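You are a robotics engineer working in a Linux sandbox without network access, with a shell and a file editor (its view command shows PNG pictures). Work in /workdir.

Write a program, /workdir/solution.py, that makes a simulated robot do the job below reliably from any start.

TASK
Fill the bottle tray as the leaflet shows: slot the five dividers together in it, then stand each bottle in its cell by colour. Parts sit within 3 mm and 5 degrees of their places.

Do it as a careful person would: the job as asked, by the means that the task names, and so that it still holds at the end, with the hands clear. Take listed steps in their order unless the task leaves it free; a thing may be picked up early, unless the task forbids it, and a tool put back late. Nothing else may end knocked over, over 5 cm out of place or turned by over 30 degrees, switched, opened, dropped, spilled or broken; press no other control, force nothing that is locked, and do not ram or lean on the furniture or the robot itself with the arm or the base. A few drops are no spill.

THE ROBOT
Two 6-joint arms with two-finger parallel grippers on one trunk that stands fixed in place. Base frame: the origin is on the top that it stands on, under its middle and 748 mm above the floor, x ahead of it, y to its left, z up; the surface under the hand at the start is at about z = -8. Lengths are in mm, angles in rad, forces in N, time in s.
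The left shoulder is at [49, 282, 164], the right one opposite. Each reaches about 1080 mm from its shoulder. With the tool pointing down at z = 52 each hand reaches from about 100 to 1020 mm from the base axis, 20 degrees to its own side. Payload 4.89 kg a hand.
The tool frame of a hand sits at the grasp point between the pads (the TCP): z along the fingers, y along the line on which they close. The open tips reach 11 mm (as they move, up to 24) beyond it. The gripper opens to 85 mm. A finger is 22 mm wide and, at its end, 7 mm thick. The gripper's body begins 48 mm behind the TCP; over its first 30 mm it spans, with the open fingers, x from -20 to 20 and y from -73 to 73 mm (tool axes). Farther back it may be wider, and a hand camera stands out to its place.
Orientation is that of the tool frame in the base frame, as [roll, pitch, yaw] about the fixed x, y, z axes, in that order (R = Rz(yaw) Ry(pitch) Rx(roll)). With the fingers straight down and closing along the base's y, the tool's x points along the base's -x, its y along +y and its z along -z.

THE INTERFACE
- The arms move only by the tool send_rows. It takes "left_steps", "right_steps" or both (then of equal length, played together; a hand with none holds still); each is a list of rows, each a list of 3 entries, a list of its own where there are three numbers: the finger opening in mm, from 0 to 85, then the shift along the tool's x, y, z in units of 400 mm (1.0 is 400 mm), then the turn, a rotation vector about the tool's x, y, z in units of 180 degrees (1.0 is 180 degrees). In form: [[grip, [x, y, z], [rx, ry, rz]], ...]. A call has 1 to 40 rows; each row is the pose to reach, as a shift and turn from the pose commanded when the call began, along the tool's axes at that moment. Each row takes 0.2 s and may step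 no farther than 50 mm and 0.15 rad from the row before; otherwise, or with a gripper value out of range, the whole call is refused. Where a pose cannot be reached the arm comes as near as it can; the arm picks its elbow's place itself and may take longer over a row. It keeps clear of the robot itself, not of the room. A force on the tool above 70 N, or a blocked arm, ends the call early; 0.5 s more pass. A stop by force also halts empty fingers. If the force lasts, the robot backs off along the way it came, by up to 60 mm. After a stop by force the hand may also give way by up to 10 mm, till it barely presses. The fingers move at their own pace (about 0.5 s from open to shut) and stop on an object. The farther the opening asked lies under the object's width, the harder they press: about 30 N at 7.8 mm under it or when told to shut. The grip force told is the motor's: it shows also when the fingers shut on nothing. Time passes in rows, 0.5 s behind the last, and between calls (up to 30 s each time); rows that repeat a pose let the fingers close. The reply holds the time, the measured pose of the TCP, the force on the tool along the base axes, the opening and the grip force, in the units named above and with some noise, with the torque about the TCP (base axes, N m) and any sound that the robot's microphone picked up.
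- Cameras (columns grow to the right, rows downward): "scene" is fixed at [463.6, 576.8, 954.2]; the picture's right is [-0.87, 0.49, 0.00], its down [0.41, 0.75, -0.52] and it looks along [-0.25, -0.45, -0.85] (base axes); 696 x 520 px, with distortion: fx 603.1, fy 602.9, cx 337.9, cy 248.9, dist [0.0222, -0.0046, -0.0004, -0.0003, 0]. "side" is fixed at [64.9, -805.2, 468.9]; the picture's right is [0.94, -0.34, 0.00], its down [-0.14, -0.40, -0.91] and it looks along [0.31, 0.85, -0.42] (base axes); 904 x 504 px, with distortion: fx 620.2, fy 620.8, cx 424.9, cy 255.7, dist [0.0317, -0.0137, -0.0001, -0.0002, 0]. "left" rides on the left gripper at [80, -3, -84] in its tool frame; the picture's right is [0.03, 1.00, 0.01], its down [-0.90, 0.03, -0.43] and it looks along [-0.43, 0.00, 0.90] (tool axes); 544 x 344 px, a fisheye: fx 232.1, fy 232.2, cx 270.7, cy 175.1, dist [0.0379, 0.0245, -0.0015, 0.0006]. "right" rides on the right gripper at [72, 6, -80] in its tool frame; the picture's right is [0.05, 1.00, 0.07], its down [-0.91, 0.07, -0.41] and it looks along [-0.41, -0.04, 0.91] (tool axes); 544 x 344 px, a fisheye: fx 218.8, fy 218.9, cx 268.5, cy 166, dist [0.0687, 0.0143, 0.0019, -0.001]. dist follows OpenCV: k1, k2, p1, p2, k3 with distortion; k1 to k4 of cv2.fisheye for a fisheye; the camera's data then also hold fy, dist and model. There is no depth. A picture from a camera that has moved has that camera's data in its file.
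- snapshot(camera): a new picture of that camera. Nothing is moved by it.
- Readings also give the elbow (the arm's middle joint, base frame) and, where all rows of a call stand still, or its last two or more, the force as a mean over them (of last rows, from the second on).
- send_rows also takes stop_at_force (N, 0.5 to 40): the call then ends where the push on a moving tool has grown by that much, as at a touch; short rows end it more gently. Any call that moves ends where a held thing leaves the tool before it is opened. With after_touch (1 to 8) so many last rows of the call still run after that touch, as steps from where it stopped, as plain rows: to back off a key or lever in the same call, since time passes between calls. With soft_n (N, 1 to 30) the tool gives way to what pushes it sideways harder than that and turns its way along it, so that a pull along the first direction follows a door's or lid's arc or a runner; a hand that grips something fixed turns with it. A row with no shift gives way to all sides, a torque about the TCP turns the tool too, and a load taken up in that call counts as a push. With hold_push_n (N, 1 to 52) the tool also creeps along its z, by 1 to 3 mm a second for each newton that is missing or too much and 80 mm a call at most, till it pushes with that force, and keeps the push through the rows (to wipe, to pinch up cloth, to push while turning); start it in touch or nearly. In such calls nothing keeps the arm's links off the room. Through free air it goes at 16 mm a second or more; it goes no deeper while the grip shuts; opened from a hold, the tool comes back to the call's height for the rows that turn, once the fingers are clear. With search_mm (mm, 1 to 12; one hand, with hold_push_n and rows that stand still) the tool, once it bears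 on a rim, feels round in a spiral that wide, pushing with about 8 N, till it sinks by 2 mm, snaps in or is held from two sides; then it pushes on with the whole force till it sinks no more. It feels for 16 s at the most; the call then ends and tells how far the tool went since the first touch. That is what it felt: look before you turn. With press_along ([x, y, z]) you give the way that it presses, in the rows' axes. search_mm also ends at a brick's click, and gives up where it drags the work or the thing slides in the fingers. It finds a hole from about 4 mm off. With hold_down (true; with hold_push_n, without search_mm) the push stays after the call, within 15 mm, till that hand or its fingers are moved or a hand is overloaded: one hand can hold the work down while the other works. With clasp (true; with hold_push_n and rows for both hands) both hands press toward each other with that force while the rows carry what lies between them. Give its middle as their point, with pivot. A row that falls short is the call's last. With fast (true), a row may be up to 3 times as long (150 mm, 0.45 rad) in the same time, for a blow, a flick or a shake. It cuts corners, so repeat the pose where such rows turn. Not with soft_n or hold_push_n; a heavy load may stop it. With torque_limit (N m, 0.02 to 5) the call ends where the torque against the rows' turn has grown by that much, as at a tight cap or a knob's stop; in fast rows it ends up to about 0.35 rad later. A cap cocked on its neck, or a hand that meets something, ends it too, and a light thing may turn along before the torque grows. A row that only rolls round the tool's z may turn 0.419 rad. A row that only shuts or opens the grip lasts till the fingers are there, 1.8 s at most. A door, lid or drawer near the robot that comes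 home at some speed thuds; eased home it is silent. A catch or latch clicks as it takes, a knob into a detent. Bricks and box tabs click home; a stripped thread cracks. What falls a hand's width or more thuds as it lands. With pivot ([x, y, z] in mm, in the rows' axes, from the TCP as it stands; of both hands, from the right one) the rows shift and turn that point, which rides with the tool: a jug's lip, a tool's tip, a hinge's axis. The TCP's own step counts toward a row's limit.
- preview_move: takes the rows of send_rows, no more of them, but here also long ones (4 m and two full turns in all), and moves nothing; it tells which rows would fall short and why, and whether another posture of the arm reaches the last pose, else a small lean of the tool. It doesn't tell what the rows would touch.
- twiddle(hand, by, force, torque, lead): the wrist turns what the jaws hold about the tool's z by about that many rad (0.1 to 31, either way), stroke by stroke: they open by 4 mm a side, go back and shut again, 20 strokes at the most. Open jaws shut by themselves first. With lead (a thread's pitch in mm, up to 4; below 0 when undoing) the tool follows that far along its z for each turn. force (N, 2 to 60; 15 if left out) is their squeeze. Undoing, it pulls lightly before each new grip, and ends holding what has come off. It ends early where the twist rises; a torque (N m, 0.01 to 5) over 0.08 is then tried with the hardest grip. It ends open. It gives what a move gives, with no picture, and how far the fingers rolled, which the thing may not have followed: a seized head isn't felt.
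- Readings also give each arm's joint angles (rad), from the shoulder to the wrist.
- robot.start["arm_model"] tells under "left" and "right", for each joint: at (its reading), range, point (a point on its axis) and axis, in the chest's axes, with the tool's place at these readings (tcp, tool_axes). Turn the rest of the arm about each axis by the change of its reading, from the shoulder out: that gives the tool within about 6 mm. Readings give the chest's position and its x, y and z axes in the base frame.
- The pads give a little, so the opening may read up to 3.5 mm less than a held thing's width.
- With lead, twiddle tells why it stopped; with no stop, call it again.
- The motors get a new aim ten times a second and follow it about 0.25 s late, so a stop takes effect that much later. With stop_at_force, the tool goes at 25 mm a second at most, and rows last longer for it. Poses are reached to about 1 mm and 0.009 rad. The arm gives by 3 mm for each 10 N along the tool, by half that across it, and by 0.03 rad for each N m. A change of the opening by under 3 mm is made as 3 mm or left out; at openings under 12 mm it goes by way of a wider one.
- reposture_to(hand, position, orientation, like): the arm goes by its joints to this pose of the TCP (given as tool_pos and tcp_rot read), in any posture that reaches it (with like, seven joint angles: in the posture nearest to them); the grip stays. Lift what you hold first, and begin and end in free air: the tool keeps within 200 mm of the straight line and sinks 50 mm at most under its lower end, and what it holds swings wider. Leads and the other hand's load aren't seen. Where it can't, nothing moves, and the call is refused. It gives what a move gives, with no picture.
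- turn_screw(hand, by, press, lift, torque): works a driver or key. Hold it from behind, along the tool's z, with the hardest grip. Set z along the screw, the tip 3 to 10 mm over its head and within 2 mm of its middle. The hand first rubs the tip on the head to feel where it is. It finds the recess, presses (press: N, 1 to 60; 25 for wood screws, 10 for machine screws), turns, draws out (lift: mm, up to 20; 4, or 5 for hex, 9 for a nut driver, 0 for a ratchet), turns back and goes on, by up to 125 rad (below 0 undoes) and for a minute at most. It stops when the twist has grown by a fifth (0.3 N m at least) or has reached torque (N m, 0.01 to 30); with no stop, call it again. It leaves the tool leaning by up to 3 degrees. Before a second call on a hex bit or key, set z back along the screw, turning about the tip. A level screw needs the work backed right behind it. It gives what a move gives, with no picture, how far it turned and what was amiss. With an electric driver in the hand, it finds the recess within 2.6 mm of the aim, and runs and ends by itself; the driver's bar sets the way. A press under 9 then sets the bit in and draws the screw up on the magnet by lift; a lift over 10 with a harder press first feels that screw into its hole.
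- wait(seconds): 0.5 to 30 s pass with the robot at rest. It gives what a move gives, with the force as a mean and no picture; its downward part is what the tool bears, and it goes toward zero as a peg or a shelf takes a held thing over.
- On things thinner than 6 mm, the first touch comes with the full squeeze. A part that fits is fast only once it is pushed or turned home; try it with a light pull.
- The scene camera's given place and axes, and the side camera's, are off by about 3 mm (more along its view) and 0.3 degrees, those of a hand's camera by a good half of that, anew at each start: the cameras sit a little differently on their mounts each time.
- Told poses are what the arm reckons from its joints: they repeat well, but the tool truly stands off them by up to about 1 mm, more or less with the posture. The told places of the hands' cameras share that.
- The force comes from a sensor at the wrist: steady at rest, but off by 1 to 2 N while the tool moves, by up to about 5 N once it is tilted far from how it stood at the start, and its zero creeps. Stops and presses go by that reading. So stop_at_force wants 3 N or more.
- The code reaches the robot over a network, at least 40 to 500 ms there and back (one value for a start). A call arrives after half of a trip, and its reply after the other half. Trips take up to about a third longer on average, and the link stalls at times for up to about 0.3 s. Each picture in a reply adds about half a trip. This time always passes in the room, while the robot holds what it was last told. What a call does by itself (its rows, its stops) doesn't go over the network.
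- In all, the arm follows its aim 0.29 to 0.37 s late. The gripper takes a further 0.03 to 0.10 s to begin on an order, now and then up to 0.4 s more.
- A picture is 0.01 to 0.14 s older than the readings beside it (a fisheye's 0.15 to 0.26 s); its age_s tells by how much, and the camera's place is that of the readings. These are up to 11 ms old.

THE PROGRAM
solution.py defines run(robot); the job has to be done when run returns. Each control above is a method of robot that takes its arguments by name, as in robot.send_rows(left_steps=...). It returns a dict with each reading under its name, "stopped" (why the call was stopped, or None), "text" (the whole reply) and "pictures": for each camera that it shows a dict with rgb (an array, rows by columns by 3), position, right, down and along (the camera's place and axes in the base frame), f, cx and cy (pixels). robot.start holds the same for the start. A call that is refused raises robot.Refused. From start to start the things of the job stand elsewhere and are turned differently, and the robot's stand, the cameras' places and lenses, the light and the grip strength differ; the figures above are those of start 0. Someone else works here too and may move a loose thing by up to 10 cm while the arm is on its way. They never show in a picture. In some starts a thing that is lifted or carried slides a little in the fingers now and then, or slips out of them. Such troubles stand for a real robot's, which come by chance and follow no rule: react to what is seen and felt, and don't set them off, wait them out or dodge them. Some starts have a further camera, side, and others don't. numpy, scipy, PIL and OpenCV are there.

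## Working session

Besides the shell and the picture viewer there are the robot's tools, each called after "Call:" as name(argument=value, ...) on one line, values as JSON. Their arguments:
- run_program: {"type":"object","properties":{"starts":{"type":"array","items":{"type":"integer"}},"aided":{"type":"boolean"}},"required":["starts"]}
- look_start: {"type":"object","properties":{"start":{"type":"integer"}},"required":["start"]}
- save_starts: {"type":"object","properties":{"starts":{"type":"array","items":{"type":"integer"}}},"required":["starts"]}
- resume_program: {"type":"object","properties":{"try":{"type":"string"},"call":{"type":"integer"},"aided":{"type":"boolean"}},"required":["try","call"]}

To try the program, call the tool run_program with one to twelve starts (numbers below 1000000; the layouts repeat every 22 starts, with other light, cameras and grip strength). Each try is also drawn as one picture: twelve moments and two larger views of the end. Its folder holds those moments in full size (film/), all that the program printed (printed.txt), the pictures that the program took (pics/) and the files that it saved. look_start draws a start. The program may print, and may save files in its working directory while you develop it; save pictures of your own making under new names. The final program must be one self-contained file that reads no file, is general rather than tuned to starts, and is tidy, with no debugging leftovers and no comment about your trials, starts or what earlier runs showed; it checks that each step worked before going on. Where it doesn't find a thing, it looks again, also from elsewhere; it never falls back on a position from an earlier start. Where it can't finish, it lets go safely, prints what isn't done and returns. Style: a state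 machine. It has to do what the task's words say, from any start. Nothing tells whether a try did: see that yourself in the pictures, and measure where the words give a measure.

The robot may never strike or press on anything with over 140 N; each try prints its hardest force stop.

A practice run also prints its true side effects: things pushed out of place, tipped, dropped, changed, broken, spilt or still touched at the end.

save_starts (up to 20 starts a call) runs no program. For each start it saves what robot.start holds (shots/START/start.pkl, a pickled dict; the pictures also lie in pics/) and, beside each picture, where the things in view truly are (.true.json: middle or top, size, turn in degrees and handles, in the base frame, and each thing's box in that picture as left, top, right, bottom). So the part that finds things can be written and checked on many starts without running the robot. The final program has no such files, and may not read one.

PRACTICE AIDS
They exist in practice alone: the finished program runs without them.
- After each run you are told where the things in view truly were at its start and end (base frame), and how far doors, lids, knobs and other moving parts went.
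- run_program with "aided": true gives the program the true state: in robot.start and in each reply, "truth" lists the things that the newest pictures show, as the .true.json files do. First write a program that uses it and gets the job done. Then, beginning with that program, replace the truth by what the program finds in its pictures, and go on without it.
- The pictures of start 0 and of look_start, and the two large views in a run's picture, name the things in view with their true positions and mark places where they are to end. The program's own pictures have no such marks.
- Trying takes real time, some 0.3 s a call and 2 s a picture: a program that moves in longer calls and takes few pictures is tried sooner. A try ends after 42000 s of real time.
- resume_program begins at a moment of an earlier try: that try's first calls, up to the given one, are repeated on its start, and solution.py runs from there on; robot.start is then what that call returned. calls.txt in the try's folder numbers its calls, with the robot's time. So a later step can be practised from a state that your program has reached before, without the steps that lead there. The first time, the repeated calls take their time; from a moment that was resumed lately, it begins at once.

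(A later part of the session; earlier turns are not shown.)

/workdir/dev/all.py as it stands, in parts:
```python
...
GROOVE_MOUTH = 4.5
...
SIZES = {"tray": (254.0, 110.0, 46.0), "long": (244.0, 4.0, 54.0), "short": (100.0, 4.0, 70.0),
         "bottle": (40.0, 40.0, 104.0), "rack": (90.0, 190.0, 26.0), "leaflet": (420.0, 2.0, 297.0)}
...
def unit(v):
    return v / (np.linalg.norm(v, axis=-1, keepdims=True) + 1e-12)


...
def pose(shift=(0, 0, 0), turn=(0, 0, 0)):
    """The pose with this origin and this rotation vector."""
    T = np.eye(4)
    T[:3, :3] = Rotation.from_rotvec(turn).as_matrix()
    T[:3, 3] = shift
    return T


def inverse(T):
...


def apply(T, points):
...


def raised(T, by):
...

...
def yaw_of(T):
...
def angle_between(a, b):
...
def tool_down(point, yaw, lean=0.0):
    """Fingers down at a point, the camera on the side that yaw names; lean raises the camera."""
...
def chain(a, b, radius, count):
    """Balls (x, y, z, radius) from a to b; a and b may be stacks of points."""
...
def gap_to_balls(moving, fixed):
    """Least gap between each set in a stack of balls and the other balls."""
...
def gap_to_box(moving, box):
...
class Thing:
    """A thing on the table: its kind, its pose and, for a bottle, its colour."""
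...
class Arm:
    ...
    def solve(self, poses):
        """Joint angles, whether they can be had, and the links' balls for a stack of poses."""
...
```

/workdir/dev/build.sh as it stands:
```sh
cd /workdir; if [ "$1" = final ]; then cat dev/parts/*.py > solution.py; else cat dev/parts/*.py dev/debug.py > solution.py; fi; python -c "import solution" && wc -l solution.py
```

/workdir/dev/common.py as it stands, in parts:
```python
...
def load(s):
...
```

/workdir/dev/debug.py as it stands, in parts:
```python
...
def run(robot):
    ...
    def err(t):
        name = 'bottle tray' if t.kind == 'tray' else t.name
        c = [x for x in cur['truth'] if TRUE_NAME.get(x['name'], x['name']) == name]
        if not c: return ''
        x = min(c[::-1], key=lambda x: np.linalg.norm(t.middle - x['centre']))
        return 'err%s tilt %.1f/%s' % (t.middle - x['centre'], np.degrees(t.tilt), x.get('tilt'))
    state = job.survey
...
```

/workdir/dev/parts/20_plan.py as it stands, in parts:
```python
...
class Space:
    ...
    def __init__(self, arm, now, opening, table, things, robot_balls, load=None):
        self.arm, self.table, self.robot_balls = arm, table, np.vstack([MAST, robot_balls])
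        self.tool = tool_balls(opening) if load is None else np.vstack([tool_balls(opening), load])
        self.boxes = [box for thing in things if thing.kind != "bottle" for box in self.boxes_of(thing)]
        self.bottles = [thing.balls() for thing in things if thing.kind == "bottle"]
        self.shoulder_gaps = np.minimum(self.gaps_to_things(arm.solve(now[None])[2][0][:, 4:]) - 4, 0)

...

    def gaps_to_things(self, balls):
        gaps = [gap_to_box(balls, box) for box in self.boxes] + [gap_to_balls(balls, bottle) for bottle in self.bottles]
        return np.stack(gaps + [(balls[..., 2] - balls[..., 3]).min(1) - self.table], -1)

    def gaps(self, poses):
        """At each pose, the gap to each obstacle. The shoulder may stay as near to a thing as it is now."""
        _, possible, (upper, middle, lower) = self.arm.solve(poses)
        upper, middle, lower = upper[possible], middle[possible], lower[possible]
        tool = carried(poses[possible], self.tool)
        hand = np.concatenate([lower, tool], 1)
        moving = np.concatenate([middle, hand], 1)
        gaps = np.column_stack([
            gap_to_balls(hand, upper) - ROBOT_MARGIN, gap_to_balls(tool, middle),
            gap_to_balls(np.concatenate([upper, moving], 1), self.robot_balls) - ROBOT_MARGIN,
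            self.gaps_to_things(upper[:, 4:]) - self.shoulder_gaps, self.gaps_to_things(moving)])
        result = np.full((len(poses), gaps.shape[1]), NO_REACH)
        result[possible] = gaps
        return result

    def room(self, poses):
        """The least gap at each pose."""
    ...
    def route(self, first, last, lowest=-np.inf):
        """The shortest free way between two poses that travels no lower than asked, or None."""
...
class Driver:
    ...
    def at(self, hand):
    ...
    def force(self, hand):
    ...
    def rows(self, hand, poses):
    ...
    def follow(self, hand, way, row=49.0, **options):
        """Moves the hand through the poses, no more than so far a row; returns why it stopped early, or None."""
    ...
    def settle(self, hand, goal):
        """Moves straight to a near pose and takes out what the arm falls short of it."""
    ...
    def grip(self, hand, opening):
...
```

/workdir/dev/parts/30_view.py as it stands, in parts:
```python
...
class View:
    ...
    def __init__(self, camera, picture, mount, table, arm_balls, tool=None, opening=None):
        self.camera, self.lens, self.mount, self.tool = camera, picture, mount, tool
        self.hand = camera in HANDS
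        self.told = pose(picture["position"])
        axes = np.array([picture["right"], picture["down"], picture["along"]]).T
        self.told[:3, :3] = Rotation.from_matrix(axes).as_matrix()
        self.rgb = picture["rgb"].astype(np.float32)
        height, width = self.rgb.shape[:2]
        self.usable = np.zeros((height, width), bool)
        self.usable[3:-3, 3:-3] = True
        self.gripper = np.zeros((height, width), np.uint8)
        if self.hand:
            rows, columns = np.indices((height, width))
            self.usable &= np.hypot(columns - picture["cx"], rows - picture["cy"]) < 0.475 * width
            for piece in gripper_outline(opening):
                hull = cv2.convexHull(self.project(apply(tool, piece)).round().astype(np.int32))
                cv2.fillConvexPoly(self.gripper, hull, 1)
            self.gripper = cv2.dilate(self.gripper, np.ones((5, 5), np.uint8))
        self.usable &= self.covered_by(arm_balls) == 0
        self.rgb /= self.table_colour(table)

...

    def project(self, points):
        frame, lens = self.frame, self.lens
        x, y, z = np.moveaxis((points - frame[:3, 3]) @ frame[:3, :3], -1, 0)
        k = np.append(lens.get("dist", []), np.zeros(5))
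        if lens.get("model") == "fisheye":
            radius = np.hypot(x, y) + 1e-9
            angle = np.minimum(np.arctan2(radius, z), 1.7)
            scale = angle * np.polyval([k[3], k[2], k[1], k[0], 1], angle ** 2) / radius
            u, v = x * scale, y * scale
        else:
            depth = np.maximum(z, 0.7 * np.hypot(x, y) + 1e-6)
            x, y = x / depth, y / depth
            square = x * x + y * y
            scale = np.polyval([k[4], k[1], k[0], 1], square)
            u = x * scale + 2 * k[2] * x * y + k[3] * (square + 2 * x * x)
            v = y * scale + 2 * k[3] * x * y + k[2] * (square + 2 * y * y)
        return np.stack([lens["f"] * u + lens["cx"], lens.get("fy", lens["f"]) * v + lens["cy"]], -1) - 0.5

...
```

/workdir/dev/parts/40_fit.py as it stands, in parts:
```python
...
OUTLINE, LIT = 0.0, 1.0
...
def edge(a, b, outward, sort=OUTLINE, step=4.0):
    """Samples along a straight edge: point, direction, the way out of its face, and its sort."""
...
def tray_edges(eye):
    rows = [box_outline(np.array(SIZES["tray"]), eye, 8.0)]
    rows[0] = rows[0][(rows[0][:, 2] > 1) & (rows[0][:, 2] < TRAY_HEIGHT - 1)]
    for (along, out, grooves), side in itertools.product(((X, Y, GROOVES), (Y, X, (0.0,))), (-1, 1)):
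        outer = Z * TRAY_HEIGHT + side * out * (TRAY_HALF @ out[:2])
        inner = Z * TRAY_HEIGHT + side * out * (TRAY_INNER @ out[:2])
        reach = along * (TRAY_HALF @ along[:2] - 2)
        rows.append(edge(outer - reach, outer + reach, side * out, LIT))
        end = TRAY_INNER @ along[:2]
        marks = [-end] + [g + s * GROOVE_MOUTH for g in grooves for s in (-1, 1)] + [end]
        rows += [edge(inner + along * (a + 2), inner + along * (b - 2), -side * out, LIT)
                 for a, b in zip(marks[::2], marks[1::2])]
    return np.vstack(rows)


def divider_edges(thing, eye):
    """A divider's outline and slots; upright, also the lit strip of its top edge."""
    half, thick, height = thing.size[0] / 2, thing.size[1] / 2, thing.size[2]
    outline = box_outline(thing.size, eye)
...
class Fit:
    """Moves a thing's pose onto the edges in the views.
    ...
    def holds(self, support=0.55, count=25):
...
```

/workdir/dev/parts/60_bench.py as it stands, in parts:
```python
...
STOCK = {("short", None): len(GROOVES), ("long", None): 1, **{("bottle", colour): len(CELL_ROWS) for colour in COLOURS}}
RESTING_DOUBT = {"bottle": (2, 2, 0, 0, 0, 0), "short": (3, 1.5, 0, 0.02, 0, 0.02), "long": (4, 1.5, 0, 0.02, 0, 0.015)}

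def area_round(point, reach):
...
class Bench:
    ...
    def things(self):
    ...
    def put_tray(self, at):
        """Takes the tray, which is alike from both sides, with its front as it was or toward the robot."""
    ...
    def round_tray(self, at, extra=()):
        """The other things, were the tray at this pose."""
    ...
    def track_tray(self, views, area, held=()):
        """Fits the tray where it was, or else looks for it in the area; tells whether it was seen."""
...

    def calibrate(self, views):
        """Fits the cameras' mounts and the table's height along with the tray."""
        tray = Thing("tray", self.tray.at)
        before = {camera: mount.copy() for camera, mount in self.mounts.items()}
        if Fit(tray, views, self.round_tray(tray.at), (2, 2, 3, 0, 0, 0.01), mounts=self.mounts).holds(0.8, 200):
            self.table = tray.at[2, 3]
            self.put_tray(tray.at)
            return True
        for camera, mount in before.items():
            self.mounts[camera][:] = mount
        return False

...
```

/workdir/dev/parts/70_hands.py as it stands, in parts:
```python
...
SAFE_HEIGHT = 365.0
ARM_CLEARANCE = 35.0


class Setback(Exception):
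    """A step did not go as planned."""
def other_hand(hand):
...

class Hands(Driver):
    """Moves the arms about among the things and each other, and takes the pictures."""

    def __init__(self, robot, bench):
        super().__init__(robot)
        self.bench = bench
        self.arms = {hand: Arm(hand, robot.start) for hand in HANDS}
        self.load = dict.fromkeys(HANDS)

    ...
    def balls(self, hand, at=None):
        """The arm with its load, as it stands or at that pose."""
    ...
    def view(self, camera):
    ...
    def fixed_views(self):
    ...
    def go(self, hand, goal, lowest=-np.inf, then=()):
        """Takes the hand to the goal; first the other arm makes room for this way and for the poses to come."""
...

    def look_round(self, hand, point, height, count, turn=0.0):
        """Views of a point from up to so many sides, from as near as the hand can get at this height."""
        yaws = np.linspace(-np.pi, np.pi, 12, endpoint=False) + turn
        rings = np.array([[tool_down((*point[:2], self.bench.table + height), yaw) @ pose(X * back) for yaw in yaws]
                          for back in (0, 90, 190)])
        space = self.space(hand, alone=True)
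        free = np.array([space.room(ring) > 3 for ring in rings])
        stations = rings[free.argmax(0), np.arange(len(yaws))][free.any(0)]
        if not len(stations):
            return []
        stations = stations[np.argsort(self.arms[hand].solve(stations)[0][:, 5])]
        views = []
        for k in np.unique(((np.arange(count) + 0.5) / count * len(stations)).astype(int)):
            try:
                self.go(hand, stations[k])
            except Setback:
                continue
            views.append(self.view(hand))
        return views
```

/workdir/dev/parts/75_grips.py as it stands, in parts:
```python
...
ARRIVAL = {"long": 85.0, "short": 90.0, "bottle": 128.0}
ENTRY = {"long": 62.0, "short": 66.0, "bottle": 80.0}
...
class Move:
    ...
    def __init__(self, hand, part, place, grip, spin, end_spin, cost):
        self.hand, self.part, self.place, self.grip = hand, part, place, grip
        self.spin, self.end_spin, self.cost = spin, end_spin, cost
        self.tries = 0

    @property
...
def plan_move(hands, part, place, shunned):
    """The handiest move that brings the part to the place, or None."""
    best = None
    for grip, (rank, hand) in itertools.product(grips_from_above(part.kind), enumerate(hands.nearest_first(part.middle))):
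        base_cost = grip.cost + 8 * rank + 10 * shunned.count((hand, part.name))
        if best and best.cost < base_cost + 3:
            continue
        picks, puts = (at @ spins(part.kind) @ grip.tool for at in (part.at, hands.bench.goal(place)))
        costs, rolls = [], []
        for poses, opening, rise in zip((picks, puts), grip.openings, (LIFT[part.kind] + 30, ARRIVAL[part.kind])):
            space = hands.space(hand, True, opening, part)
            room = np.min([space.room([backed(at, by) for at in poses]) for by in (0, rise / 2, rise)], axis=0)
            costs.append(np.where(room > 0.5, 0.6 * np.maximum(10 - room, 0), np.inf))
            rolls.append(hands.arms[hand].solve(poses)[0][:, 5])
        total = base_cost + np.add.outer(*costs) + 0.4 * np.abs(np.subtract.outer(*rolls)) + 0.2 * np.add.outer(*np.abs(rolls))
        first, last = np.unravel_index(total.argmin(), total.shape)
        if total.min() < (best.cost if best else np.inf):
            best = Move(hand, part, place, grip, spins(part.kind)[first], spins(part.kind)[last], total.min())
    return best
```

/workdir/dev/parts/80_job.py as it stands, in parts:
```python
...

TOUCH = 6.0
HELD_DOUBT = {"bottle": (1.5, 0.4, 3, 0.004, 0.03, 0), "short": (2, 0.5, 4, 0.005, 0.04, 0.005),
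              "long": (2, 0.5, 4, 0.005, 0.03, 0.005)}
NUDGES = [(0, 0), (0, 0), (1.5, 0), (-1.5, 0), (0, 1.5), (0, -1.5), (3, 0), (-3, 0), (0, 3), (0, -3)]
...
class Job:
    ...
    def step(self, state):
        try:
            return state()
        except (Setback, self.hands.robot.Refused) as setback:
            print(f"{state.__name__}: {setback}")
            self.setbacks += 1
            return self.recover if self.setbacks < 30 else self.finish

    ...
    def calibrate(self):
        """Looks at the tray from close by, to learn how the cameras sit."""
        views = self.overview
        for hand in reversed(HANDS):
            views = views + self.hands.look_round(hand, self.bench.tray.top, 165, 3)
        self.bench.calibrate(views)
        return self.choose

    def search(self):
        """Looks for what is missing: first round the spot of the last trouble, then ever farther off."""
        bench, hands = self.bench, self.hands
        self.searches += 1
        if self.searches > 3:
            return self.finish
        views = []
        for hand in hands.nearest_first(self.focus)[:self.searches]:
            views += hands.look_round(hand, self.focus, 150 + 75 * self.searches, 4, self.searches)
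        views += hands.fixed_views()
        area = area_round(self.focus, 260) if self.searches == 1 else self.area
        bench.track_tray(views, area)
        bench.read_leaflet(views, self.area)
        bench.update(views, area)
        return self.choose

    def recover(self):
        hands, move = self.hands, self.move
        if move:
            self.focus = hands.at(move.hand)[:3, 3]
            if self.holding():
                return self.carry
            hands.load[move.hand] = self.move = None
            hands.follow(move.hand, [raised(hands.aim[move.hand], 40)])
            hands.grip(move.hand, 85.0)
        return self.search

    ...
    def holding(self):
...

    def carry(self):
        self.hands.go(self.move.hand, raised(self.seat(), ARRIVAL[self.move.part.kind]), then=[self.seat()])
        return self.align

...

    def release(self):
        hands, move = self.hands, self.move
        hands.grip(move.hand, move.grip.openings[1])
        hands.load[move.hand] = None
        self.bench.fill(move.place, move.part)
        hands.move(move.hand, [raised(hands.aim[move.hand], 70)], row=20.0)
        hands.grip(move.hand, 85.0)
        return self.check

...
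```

View /workdir/dev/m1.png

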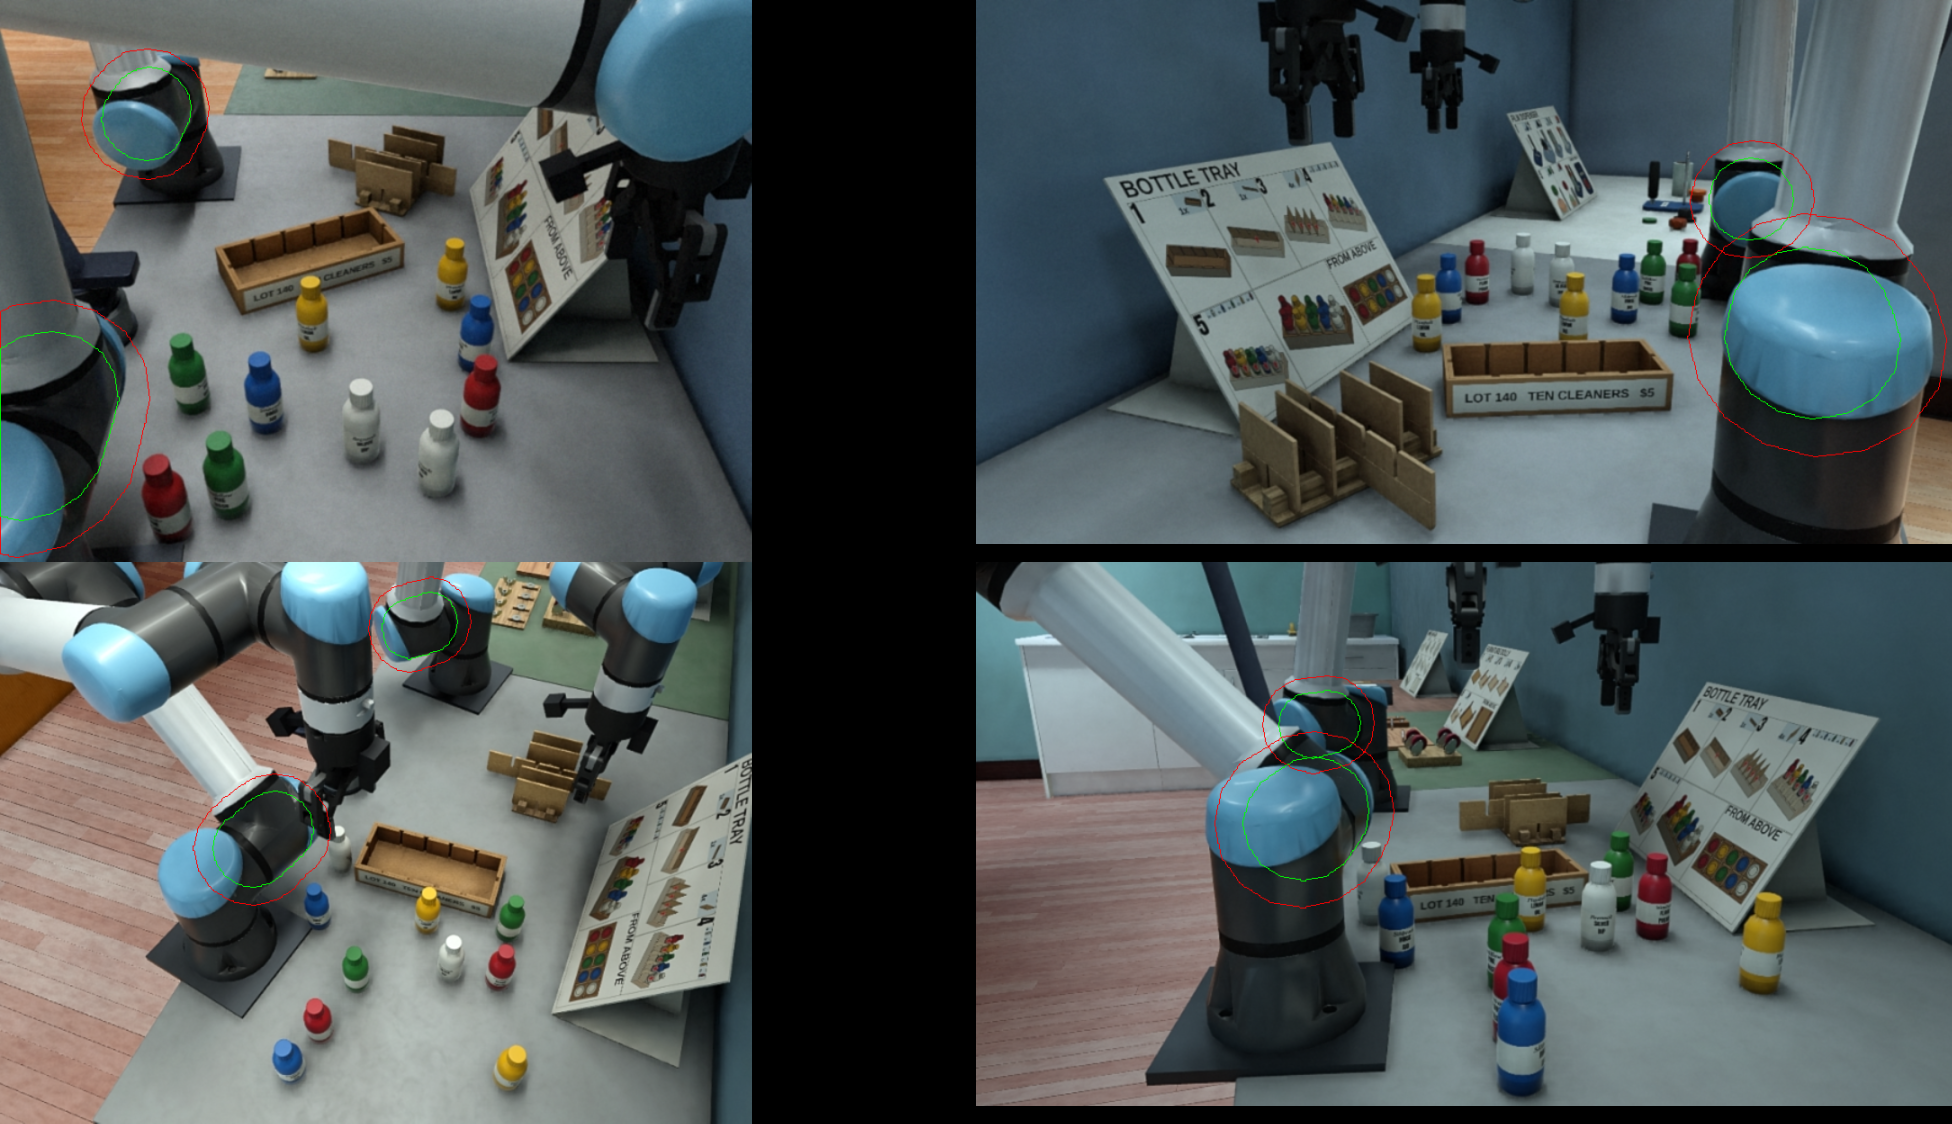

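```bash
cd /workdir/dev && cat > ed.py <<'E'
class Ed:
    def __init__(s,p): s.p='/workdir/dev/'+p; s.s=open(s.p).read()
    def r(s,a,b):
        assert s.s.count(a)==1,(s.p,s.s.count(a),a); s.s=s.s.replace(a,b); return s
    def cut(s,a,b,new):
        i=s.s.index(a); j=s.s.index(b,i+1) if b else len(s.s); s.s=s.s[:i]+new+s.s[j:]; return s
    def w(s): open(s.p,'w').write(s.s)
E
python - <<'E'
from ed import Ed
Ed('parts/20_plan.py').r('''self.gaps_to_things(arm.solve(now[None])[2][0][:, 4:]) - 4, 0)''','''self.gaps_to_things(arm.solve(now[None])[2][0][:, 4:], []) - 4, 0)''').r(
'''    def gaps_to_things(self, balls):
        gaps = [gap_to_box(balls, box) for box in self.boxes]''','''    def gaps_to_things(self, balls, boxes):
        gaps = [gap_to_box(balls, box) for box in boxes]''').r(
'''self.gaps_to_things(upper[:, 4:]) - self.shoulder_gaps, self.gaps_to_things(moving)''','''self.gaps_to_things(upper[:, 4:], []) - self.shoulder_gaps, self.gaps_to_things(moving, self.boxes)''').w()

Ed('parts/30_view.py').r('''    def project(self, points):''','''    def detach(self):
        """Gives this view a mount error of its own, to be fitted without changing the camera's."""
        self.told, self.mount = self.frame, np.zeros(6)
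        return self.mount

    def project(self, points):''').r('''cv2.dilate(self.gripper, np.ones((5, 5), np.uint8))''','''cv2.erode(cv2.dilate(self.gripper, np.ones((13, 13), np.uint8)), np.ones((9, 9), np.uint8))''').w()

Ed('parts/40_fit.py').r('''                 for a, b in zip(marks[::2], marks[1::2])]
    return np.vstack(rows)
''','''                 for a, b in zip(marks[::2], marks[1::2])]
        for groove, way in itertools.product(grooves, (-1, 1)):
            lip = inner + along * (groove - way * GROOVE_MOUTH)
            if way * (lip - eye) @ along > 0.3 * (eye - lip)[2]:
                rows.append(edge(lip + side * out, lip + side * out * 4, way * along, LIT, 0.75))
    return np.vstack(rows)
''').w()

Ed('parts/60_bench.py').r('''"short": (3, 1.5, 0, 0.02, 0, 0.02), "long": (4, 1.5, 0, 0.02, 0, 0.015)''','''"short": (3, 1.5, 0, 0, 0, 0.02), "long": (4, 1.5, 0, 0, 0, 0.015)''').r(
'''    def calibrate(self, views):''','''    def match_views(self, views, held):
        """Makes the further views agree with the first on where the tray is."""
        tray = Thing("tray", self.tray.at)
        mounts = {view.camera: view.detach() for view in views[1:]}
        Fit(tray, views, self.round_tray(tray.at, held), (2, 2, 0, 0, 0, 0.01), reach=4.5, mounts=mounts)
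        self.put_tray(tray.at)

    def calibrate(self, views):''').w()

e=Ed('parts/70_hands.py')
e.r('''class Hands(Driver):''','''def viewpoint(point, bearing, slant, distance):
    """A tool pose whose camera looks at the point from that bearing, slant from the upright, and distance."""
    eye = apply(pose(point, Z * bearing), distance * np.array([np.sin(slant), 0, np.cos(slant)]))
    return tool_down(eye, bearing, slant - 0.35) @ pose(-HAND_CAMERA)


class Hands(Driver):''').r('''ARM_CLEARANCE = 35.0
''','''ARM_CLEARANCE = 35.0
HAND_CAMERA = np.array([78.0, 0.0, -82.0])
''')
e.cut('    def look_round(',None,'''    def look_round(self, hand, point, distance, count, turn=0.0):
        """Views of a point from up to so many sides, as steep and as near to that distance as the hand can get."""
        bearings = np.linspace(-np.pi, np.pi, 12, endpoint=False) + turn
        rings = np.array([[viewpoint(point, bearing, slant, distance + farther) for bearing in bearings]
                          for farther in (0, 90) for slant in (0.42, 0.75)])
        space = self.space(hand, alone=True)
        free = np.array([space.room(ring) > 3 for ring in rings]) & (rings[..., 2, 3] > self.bench.table + 145)
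        stations = rings[free.argmax(0), np.arange(len(bearings))][free.any(0)]
        if not len(stations):
            return []
        stations = stations[np.argsort(self.arms[hand].solve(stations)[0][:, 5])]
        views = []
        for k in np.unique(((np.arange(count) + 0.5) / count * len(stations)).astype(int)):
            try:
                self.go(hand, stations[k])
            except Setback:
                continue
            views.append(self.view(hand))
        return views

    def watch(self, hand, part, poses):
        """Brings the hand's camera to where it sees the part's face while the other hand is at these poses."""
        busy = np.vstack([self.balls(other_hand(hand), at) for at in poses])
        screen = self.arms[other_hand(hand)].balls(poses[0], 20.0)
        stations = np.array([self.aim[hand]] + [
            viewpoint(part.middle, bearing, slant, distance) for distance in (270, 350) for slant in (0.75, 0.95)
            for bearing in yaw_of(part.at) + np.linspace(0, 2 * np.pi, 12, endpoint=False)])
        eyes = stations[:, :3, :3] @ HAND_CAMERA + stations[:, :3, 3]
        rays = unit(eyes - part.middle)
        facing = np.hypot(*rays[:, :2].T) if part.kind == "bottle" else np.abs(rays @ part.at[:3, 1])
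        off_axis = angle_between(-rays, stations[:, :3, 2] - 0.36 * stations[:, :3, 0])
        costs = np.linalg.norm(eyes - part.middle, axis=1) / 100 - 6 * facing + 1.5 * (np.arange(len(eyes)) > 0)
        costs += np.linalg.norm(eyes - self.arms[hand].base, axis=1) / 400
        space = self.space(hand)
        good = (space.room(stations) > 3) & (facing > 0.3) & (off_axis < 0.45)
        good &= (gap_to_balls(chain(eyes, part.middle + 90 * rays, 20, 8), screen) > 0) & (stations[:, 2, 3] > self.bench.table + 145)
        for k in [k for k in np.argsort(costs) if good[k] and gap_to_balls(self.balls(hand, stations[k]), busy) > 15][:4]:
            way = space.route(self.aim[hand], stations[k]) if k else []
            if way is not None:
                self.move(hand, way)
                return True
        return False
''').w()

Ed('parts/75_grips.py').r('''8 * rank''','''14 * rank''').r('''        self.tries = 0
''','''        self.tries, self.watched = 0, False
''').w()

e=Ed('parts/80_job.py')
e.r("self.bench.tray.top, 165, 3)","self.bench.tray.top, 225, 3)").r("150 + 75 * self.searches","200 + 75 * self.searches")
e.r('''TOUCH = 6.0
''','''TOUCH = 6.0
PUSH = {"long": 6.0, "short": 10.0, "bottle": 6.0}
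''')
e.r('''            hands.load[move.hand] = self.move = None
''','''            if not hands.load[move.hand]:
                self.shunned.append((move.hand, move.part.name))
            hands.load[move.hand] = self.move = None
''').r('''self.focus = hands.at(move.hand)[:3, 3]''','''self.focus = np.append(hands.at(move.hand)[:2, 3], self.bench.table + 40)''').r("self.setbacks < 30","self.setbacks < 8")
e.cut('    def carry(self):','    def release(self):','''    def height(self):
        """How far the held part is above its seat."""
        return self.hands.at(self.move.hand)[2, 3] - self.seat()[2, 3]

    def carry(self):
        hands, move, seat = self.hands, self.move, self.seat()
        arrival, entry = raised(seat, ARRIVAL[move.part.kind]), raised(seat, ENTRY[move.part.kind])
        hands.go(move.hand, arrival, then=[seat])
        move.part.at = entry @ hands.load[move.hand].at
        move.watched = hands.watch(other_hand(move.hand), move.part, [entry, arrival, seat])
        return self.align

    def measure(self):
        """Looks where the tray is and how the part sits in the fingers."""
        bench, hands, move = self.bench, self.hands, self.move
        hand, part = move.hand, move.part
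        views = [hands.view(hand)] + ([hands.view(other_hand(hand))] if move.watched else hands.fixed_views())
        if not self.holding():
            raise Setback("the part has slipped out")
        part.at = hands.at(hand) @ hands.load[hand].at
        if not bench.track_tray(views, area_round(bench.tray.middle, 260), [part]):
            raise Setback("the tray is not to be seen")
        bench.match_views(views, [part])
        if Fit(part, views, bench.things(), HELD_DOUBT[part.kind], move.grip.point, reach=12).holds(0.5):
            hands.load[hand].at = inverse(hands.at(hand)) @ part.at

    def align(self):
        """Brings the part right over its place, till a new look asks for next to no change."""
        hands, hand = self.hands, self.move.hand
        self.measure()
        entry = raised(self.seat(), ENTRY[self.move.part.kind])
        miss = entry[:3, 3] - hands.at(hand)[:3, 3]
        if np.linalg.norm(miss[:2]) > 20:
            return self.carry
        if np.linalg.norm(miss) > 4:
            hands.move(hand, [raised(entry, max(-miss[2], 0)), entry], row=15.0)
            return self.align
        hands.settle(hand, entry)
        return self.insert

    def insert(self):
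        """Lowers the part till it bears; where that is short of its seat, tries again."""
        hands, move = self.hands, self.move
        self.free_force = hands.force(move.hand)
        hands.follow(move.hand, [raised(hands.aim[move.hand], -self.height() - 6)], row=3.0, stop_at_force=PUSH[move.part.kind])
        if not self.holding():
            raise Setback("the part has slipped out")
        if self.height() < 8:
            return self.release
        move.tries += 1
        if move.tries == len(NUDGES):
            return self.finish
        if move.part.kind == "short" and self.height() < SIZES["long"][2] - 5:
            return self.ease
        hands.move(move.hand, [raised(hands.aim[move.hand], ENTRY[move.part.kind] + 10 - self.height())], row=10.0)
        return self.align

    def ease(self):
        """A short divider that has entered the long one would lift it; so it goes on down, giving way sideways."""
        hands, hand = self.hands, self.move.hand
        lowest = self.height() - 7
        for _ in range(12):
            push = hands.force(hand) - self.free_force
            give = np.append(np.clip(0.3 * push[:2], -0.8, 0.8) * (push[2] > 4), np.clip(0.25 * (push[2] - 11), -2, 1))
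            hands.move(hand, [pose(give) @ hands.aim[hand]] * 3)
            if self.height() < lowest:
                break
        return self.insert

''')
e.w()
Ed('debug.py').r("'err%s tilt %.1f/%s'","'err%s tilt %.1f/%s'").w()
E
sh build.sh
```

```text
1597 solution.py
```

Call:
run_program(starts=[1,3,5,0,2,4], aided=true)

```text
start 1: the program ran to its end; ended at 687 s after 442 calls; force stops 0; side effects: none; picture: runs/010_start1/film.png
truly, at the start (base frame, mm): bottle tray middle [231.0, 122.0, 23.0], turned -46.0 degrees; long divider middle [300.0, 412.0, 35.0], turned -26.0 degrees; short divider middle [331.0, 477.0, 43.0], turned 154.0 degrees; short divider middle [316.0, 445.0, 43.0], turned 154.0 degrees; short divider middle [285.0, 380.0, 43.0], turned 154.0 degrees; short divider middle [269.0, 347.0, 43.0], turned 154.0 degrees; floor polish bottle middle [485.0, -180.0, 52.0], turned -178.0 degrees; floor polish bottle middle [375.0, -194.0, 52.0], turned -72.0 degrees; lemon oil bottle middle [256.0, -180.0, 52.0], turned -18.0 degrees; lemon oil bottle middle [458.0, -52.0, 52.0], turned -12.0 degrees; pine wash bottle middle [314.0, -289.0, 52.0], turned 25.0 degrees; pine wash bottle middle [177.0, -281.0, 52.0], turned -8.0 degrees; rinse aid bottle middle [303.0, -33.0, 52.0], turned -40.0 degrees; rinse aid bottle middle [429.0, -129.0, 52.0], turned -28.0 degrees; silver dip bottle middle [451.0, -279.0, 52.0], turned 25.0 degrees; silver dip bottle middle [222.0, -133.0, 52.0], turned 131.0 degrees
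truly, at the end (base frame, mm): bottle tray middle [233.0, 121.0, 23.0], turned -46.0 degrees; long divider middle [233.0, 120.0, 31.0], turned -46.0 degrees; short divider middle [283.0, 68.0, 39.0], turned 44.0 degrees; short divider middle [250.0, 103.0, 39.0], turned 44.0 degrees; short divider middle [217.0, 138.0, 39.0], turned 44.0 degrees; short divider middle [184.0, 172.0, 39.0], turned 44.0 degrees; floor polish bottle middle [149.0, 172.0, 56.0], turned -129.0 degrees; floor polish bottle middle [184.0, 205.0, 56.0], turned -6.0 degrees; lemon oil bottle middle [218.0, 171.0, 56.0], turned 4.0 degrees; lemon oil bottle middle [183.0, 138.0, 56.0], turned 32.0 degrees; pine wash bottle middle [216.0, 104.0, 56.0], turned 92.0 degrees; pine wash bottle middle [251.0, 135.0, 56.0], turned 36.0 degrees; rinse aid bottle middle [284.0, 101.0, 56.0], turned -18.0 degrees; rinse aid bottle middle [250.0, 67.0, 56.0], turned 15.0 degrees; silver dip bottle middle [282.0, 35.0, 56.0], turned 69.0 degrees; silver dip bottle middle [316.0, 69.0, 56.0], turned 122.0 degrees
carry: stopped in row 4 (right hand): the held thing left the tool; the commanded pose is now the measured one
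The tray is filled.

start 3: the program ran to its end; ended at 301 s after 145 calls; force stops 0; side effects: none; picture: runs/010_start3/film.png
truly, at the start (base frame, mm): bottle tray middle [261.0, 9.0, 15.0], turned -153.0 degrees; long divider middle [254.0, 258.0, 27.0], turned 44.0 degrees; short divider middle [204.0, 310.0, 35.0], turned -136.0 degrees; short divider middle [229.0, 284.0, 35.0], turned -136.0 degrees; short divider middle [279.0, 232.0, 35.0], turned -136.0 degrees; short divider middle [304.0, 206.0, 35.0], turned -136.0 degrees; floor polish bottle middle [439.0, 5.0, 44.0], turned -16.0 degrees; floor polish bottle middle [171.0, -171.0, 44.0], turned 98.0 degrees; lemon oil bottle middle [412.0, -396.0, 44.0], turned 169.0 degrees; lemon oil bottle middle [360.0, -281.0, 44.0], turned -12.0 degrees; pine wash bottle middle [163.0, -252.0, 44.0], turned 162.0 degrees; pine wash bottle middle [249.0, -139.0, 44.0], turned -19.0 degrees; rinse aid bottle middle [438.0, -106.0, 44.0], turned 46.0 degrees; rinse aid bottle middle [303.0, -274.0, 44.0], turned 6.0 degrees; silver dip bottle middle [352.0, -89.0, 44.0], turned 18.0 degrees; silver dip bottle middle [508.0, -184.0, 44.0], turned 163.0 degrees
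truly, at the end (base frame, mm): bottle tray middle [261.0, 9.0, 15.0], turned -153.0 degrees; long divider middle [262.0, 9.0, 23.0], turned 27.0 degrees; short divider middle [204.0, 310.0, 35.0], turned -136.0 degrees; short divider middle [229.0, 284.0, 35.0], turned -136.0 degrees; short divider middle [279.0, 232.0, 35.0], turned -136.0 degrees; short divider middle [304.0, 206.0, 35.0], turned -136.0 degrees; floor polish bottle middle [439.0, 5.0, 44.0], turned -16.0 degrees; floor polish bottle middle [171.0, -171.0, 44.0], turned 98.0 degrees; lemon oil bottle middle [412.0, -396.0, 44.0], turned 169.0 degrees; lemon oil bottle middle [360.0, -281.0, 44.0], turned -12.0 degrees; pine wash bottle middle [163.0, -252.0, 44.0], turned 162.0 degrees; pine wash bottle middle [249.0, -139.0, 44.0], turned -19.0 degrees; rinse aid bottle middle [438.0, -106.0, 44.0], turned 46.0 degrees; rinse aid bottle middle [303.0, -274.0, 44.0], turned 6.0 degrees; silver dip bottle middle [352.0, -89.0, 44.0], turned 18.0 degrees; silver dip bottle middle [508.0, -184.0, 44.0], turned 163.0 degrees
approach: there is no free way
approach: there is no free way
approach: there is no free way
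approach: there is no free way
approach: there is no free way
approach: there is no free way
approach: there is no free way
approach: there is no free way
Not in place: short divider, short divider, short divider, short divider, red bottle, yellow bottle, green bottle, blue bottle, white bottle, red bottle, yellow bottle, green bottle, blue bottle, white bottle

start 5: the program ran to its end; ended at 398 s after 244 calls; force stops 2, the hardest at 77 N; side effects: lot short1 is still touched; picture: runs/010_start5/film.png
truly, at the start (base frame, mm): bottle tray middle [253.0, -36.0, 21.0], turned -79.0 degrees; long divider middle [194.0, 224.0, 33.0], turned -1.0 degrees; short divider middle [201.0, 296.0, 41.0], turned 180.0 degrees; short divider middle [201.0, 260.0, 41.0], turned 179.0 degrees; short divider middle [201.0, 188.0, 41.0], turned 180.0 degrees; short divider middle [201.0, 152.0, 41.0], turned 180.0 degrees; floor polish bottle middle [542.0, -185.0, 50.0], turned -57.0 degrees; floor polish bottle middle [428.0, -179.0, 50.0], turned -16.0 degrees; lemon oil bottle middle [90.0, -176.0, 50.0], turned -136.0 degrees; lemon oil bottle middle [343.0, -302.0, 50.0], turned 22.0 degrees; pine wash bottle middle [397.0, -362.0, 50.0], turned 11.0 degrees; pine wash bottle middle [213.0, -364.0, 50.0], turned -142.0 degrees; rinse aid bottle middle [487.0, -359.0, 50.0], turned 10.0 degrees; rinse aid bottle middle [263.0, -523.0, 50.0], turned 38.0 degrees; silver dip bottle middle [438.0, -257.0, 50.0], turned -67.0 degrees; silver dip bottle middle [337.0, -200.0, 50.0], turned 74.0 degrees
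truly, at the end (base frame, mm): bottle tray middle [254.0, -39.0, 21.0], turned -79.0 degrees; long divider middle [237.0, -39.0, 197.0], turned 100.0 degrees; short divider middle [225.0, 32.0, 209.0], turned -168.0 degrees; short divider middle [227.0, -17.0, 235.0], turned -169.0 degrees; short divider middle [201.0, 189.0, 41.0], turned 180.0 degrees; short divider middle [201.0, 153.0, 41.0], turned 180.0 degrees; floor polish bottle middle [542.0, -185.0, 50.0], turned -57.0 degrees; floor polish bottle middle [428.0, -179.0, 50.0], turned -16.0 degrees; lemon oil bottle middle [90.0, -176.0, 50.0], turned -136.0 degrees; lemon oil bottle middle [343.0, -302.0, 50.0], turned 22.0 degrees; pine wash bottle middle [397.0, -362.0, 50.0], turned 11.0 degrees; pine wash bottle middle [213.0, -364.0, 50.0], turned -142.0 degrees; rinse aid bottle middle [487.0, -359.0, 50.0], turned 10.0 degrees; rinse aid bottle middle [263.0, -523.0, 50.0], turned 38.0 degrees; silver dip bottle middle [438.0, -257.0, 50.0], turned -67.0 degrees; silver dip bottle middle [337.0, -200.0, 50.0], turned 74.0 degrees
approach: there is no free way
ease: stopped in row 3 (left hand): the force on the tool passed its limit at 73 N (the readings are from after the stop); the commanded pose is now the measured one
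Not in place: short divider, short divider, short divider, red bottle, yellow bottle, green bottle, blue bottle, white bottle, red bottle, yellow bottle, green bottle, blue bottle, white bottle

start 0: the program ran to its end; ended at 703 s after 439 calls; force stops 0; side effects: none; picture: runs/010_start0/film.png
truly, at the start (base frame, mm): bottle tray middle [342.0, 88.0, 15.0], turned -79.0 degrees; long divider middle [262.0, 390.0, 27.0], turned 32.0 degrees; short divider middle [228.0, 454.0, 35.0], turned -147.0 degrees; short divider middle [247.0, 423.0, 35.0], turned -147.0 degrees; short divider middle [287.0, 363.0, 35.0], turned -147.0 degrees; short divider middle [306.0, 333.0, 35.0], turned -147.0 degrees; floor polish bottle middle [186.0, -134.0, 44.0], turned -2.0 degrees; floor polish bottle middle [322.0, -357.0, 44.0], turned -33.0 degrees; lemon oil bottle middle [231.0, -98.0, 44.0], turned 43.0 degrees; lemon oil bottle middle [339.0, -94.0, 44.0], turned -134.0 degrees; pine wash bottle middle [116.0, 30.0, 44.0], turned -14.0 degrees; pine wash bottle middle [189.0, -355.0, 44.0], turned -32.0 degrees; rinse aid bottle middle [366.0, -156.0, 44.0], turned 24.0 degrees; rinse aid bottle middle [515.0, -182.0, 44.0], turned 11.0 degrees; silver dip bottle middle [392.0, -227.0, 44.0], turned 101.0 degrees; silver dip bottle middle [476.0, -32.0, 44.0], turned 4.0 degrees
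truly, at the end (base frame, mm): bottle tray middle [341.0, 91.0, 15.0], turned -78.0 degrees; long divider middle [341.0, 91.0, 23.0], turned 102.0 degrees; short divider middle [326.0, 161.0, 31.0], turned 12.0 degrees; short divider middle [336.0, 114.0, 31.0], turned -169.0 degrees; short divider middle [346.0, 67.0, 33.0], turned -168.0 degrees; short divider middle [355.0, 20.0, 32.0], turned -168.0 degrees; floor polish bottle middle [297.0, 178.0, 48.0], turned 10.0 degrees; floor polish bottle middle [344.0, 188.0, 48.0], turned 47.0 degrees; lemon oil bottle middle [355.0, 141.0, 48.0], turned 54.0 degrees; lemon oil bottle middle [306.0, 132.0, 48.0], turned -122.0 degrees; pine wash bottle middle [315.0, 88.0, 48.0], turned 21.0 degrees; pine wash bottle middle [363.0, 94.0, 48.0], turned 3.0 degrees; rinse aid bottle middle [373.0, 47.0, 48.0], turned 57.0 degrees; rinse aid bottle middle [327.0, 37.0, 48.0], turned 46.0 degrees; silver dip bottle middle [386.0, 2.0, 48.0], turned 135.0 degrees; silver dip bottle middle [336.0, -8.0, 48.0], turned 16.0 degrees
approach: there is no free way
The tray is filled.

start 2: the program ran to its end; ended at 661 s after 436 calls; force stops 0; side effects: none; picture: runs/010_start2/film.png
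truly, at the start (base frame, mm): bottle tray middle [290.0, 118.0, 18.0], turned 21.0 degrees; long divider middle [431.0, 359.0, 30.0], turned -31.0 degrees; short divider middle [486.0, 410.0, 38.0], turned 149.0 degrees; short divider middle [468.0, 379.0, 38.0], turned -31.0 degrees; short divider middle [431.0, 317.0, 38.0], turned 149.0 degrees; short divider middle [413.0, 286.0, 38.0], turned 150.0 degrees; floor polish bottle middle [477.0, -196.0, 47.0], turned -38.0 degrees; floor polish bottle middle [147.0, -305.0, 47.0], turned -131.0 degrees; lemon oil bottle middle [291.0, -44.0, 47.0], turned -113.0 degrees; lemon oil bottle middle [483.0, 25.0, 47.0], turned 97.0 degrees; pine wash bottle middle [202.0, -281.0, 47.0], turned 74.0 degrees; pine wash bottle middle [147.0, -138.0, 47.0], turned -16.0 degrees; rinse aid bottle middle [235.0, -174.0, 47.0], turned -62.0 degrees; rinse aid bottle middle [492.0, -95.0, 47.0], turned 10.0 degrees; silver dip bottle middle [342.0, -222.0, 47.0], turned 97.0 degrees; silver dip bottle middle [418.0, -270.0, 47.0], turned 25.0 degrees
truly, at the end (base frame, mm): bottle tray middle [293.0, 111.0, 18.0], turned 22.0 degrees; long divider middle [292.0, 110.0, 26.0], turned 22.0 degrees; short divider middle [226.0, 84.0, 35.0], turned 112.0 degrees; short divider middle [270.0, 102.0, 35.0], turned -68.0 degrees; short divider middle [315.0, 119.0, 34.0], turned 112.0 degrees; short divider middle [359.0, 138.0, 35.0], turned 112.0 degrees; floor polish bottle middle [372.0, 168.0, 51.0], turned 7.0 degrees; floor polish bottle middle [391.0, 124.0, 51.0], turned -128.0 degrees; lemon oil bottle middle [346.0, 107.0, 51.0], turned -114.0 degrees; lemon oil bottle middle [327.0, 151.0, 51.0], turned 97.0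 degrees; pine wash bottle middle [300.0, 86.0, 51.0], turned 119.0 degrees; pine wash bottle middle [283.0, 131.0, 51.0], turned 7.0 degrees; rinse aid bottle middle [255.0, 70.0, 51.0], turned -40.0 degrees; rinse aid bottle middle [237.0, 113.0, 51.0], turned 55.0 degrees; silver dip bottle middle [214.0, 52.0, 51.0], turned 142.0 degrees; silver dip bottle middle [195.0, 97.0, 51.0], turned 95.0 degrees
The tray is filled.

start 4: the program ran to its end; ended at 649 s after 440 calls; force stops 0; side effects: none; picture: runs/010_start4/film.png
truly, at the start (base frame, mm): bottle tray middle [280.0, 155.0, 23.0], turned 154.0 degrees; long divider middle [313.0, 385.0, 35.0], turned -22.0 degrees; short divider middle [340.0, 451.0, 43.0], turned 158.0 degrees; short divider middle [327.0, 418.0, 43.0], turned 158.0 degrees; short divider middle [300.0, 351.0, 43.0], turned 158.0 degrees; short divider middle [286.0, 318.0, 43.0], turned -21.0 degrees; floor polish bottle middle [368.0, -230.0, 52.0], turned -10.0 degrees; floor polish bottle middle [216.0, 28.0, 52.0], turned 61.0 degrees; lemon oil bottle middle [193.0, -46.0, 52.0], turned -103.0 degrees; lemon oil bottle middle [443.0, 29.0, 52.0], turned -154.0 degrees; pine wash bottle middle [421.0, -72.0, 52.0], turned 1.0 degrees; pine wash bottle middle [52.0, -165.0, 52.0], turned 133.0 degrees; rinse aid bottle middle [171.0, -291.0, 52.0], turned -66.0 degrees; rinse aid bottle middle [189.0, -149.0, 52.0], turned -11.0 degrees; silver dip bottle middle [321.0, -30.0, 52.0], turned 9.0 degrees; silver dip bottle middle [368.0, -155.0, 52.0], turned 134.0 degrees
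truly, at the end (base frame, mm): bottle tray middle [280.0, 158.0, 23.0], turned 154.0 degrees; long divider middle [279.0, 158.0, 31.0], turned -26.0 degrees; short divider middle [344.0, 126.0, 39.0], turned 64.0 degrees; short divider middle [301.0, 147.0, 39.0], turned 64.0 degrees; short divider middle [258.0, 168.0, 39.0], turned 64.0 degrees; short divider middle [215.0, 189.0, 41.0], turned -116.0 degrees; floor polish bottle middle [204.0, 220.0, 56.0], turned 55.0 degrees; floor polish bottle middle [183.0, 179.0, 56.0], turned 80.0 degrees; lemon oil bottle middle [246.0, 201.0, 56.0], turned -107.0 degrees; lemon oil bottle middle [226.0, 157.0, 56.0], turned -157.0 degrees; pine wash bottle middle [266.0, 135.0, 56.0], turned 20.0 degrees; pine wash bottle middle [288.0, 179.0, 56.0], turned 129.0 degrees; rinse aid bottle middle [334.0, 155.0, 56.0], turned -42.0 degrees; rinse aid bottle middle [311.0, 114.0, 56.0], turned 7.0 degrees; silver dip bottle middle [355.0, 95.0, 56.0], turned 6.0 degrees; silver dip bottle middle [376.0, 137.0, 56.0], turned 153.0 degrees
The tray is filled.
```

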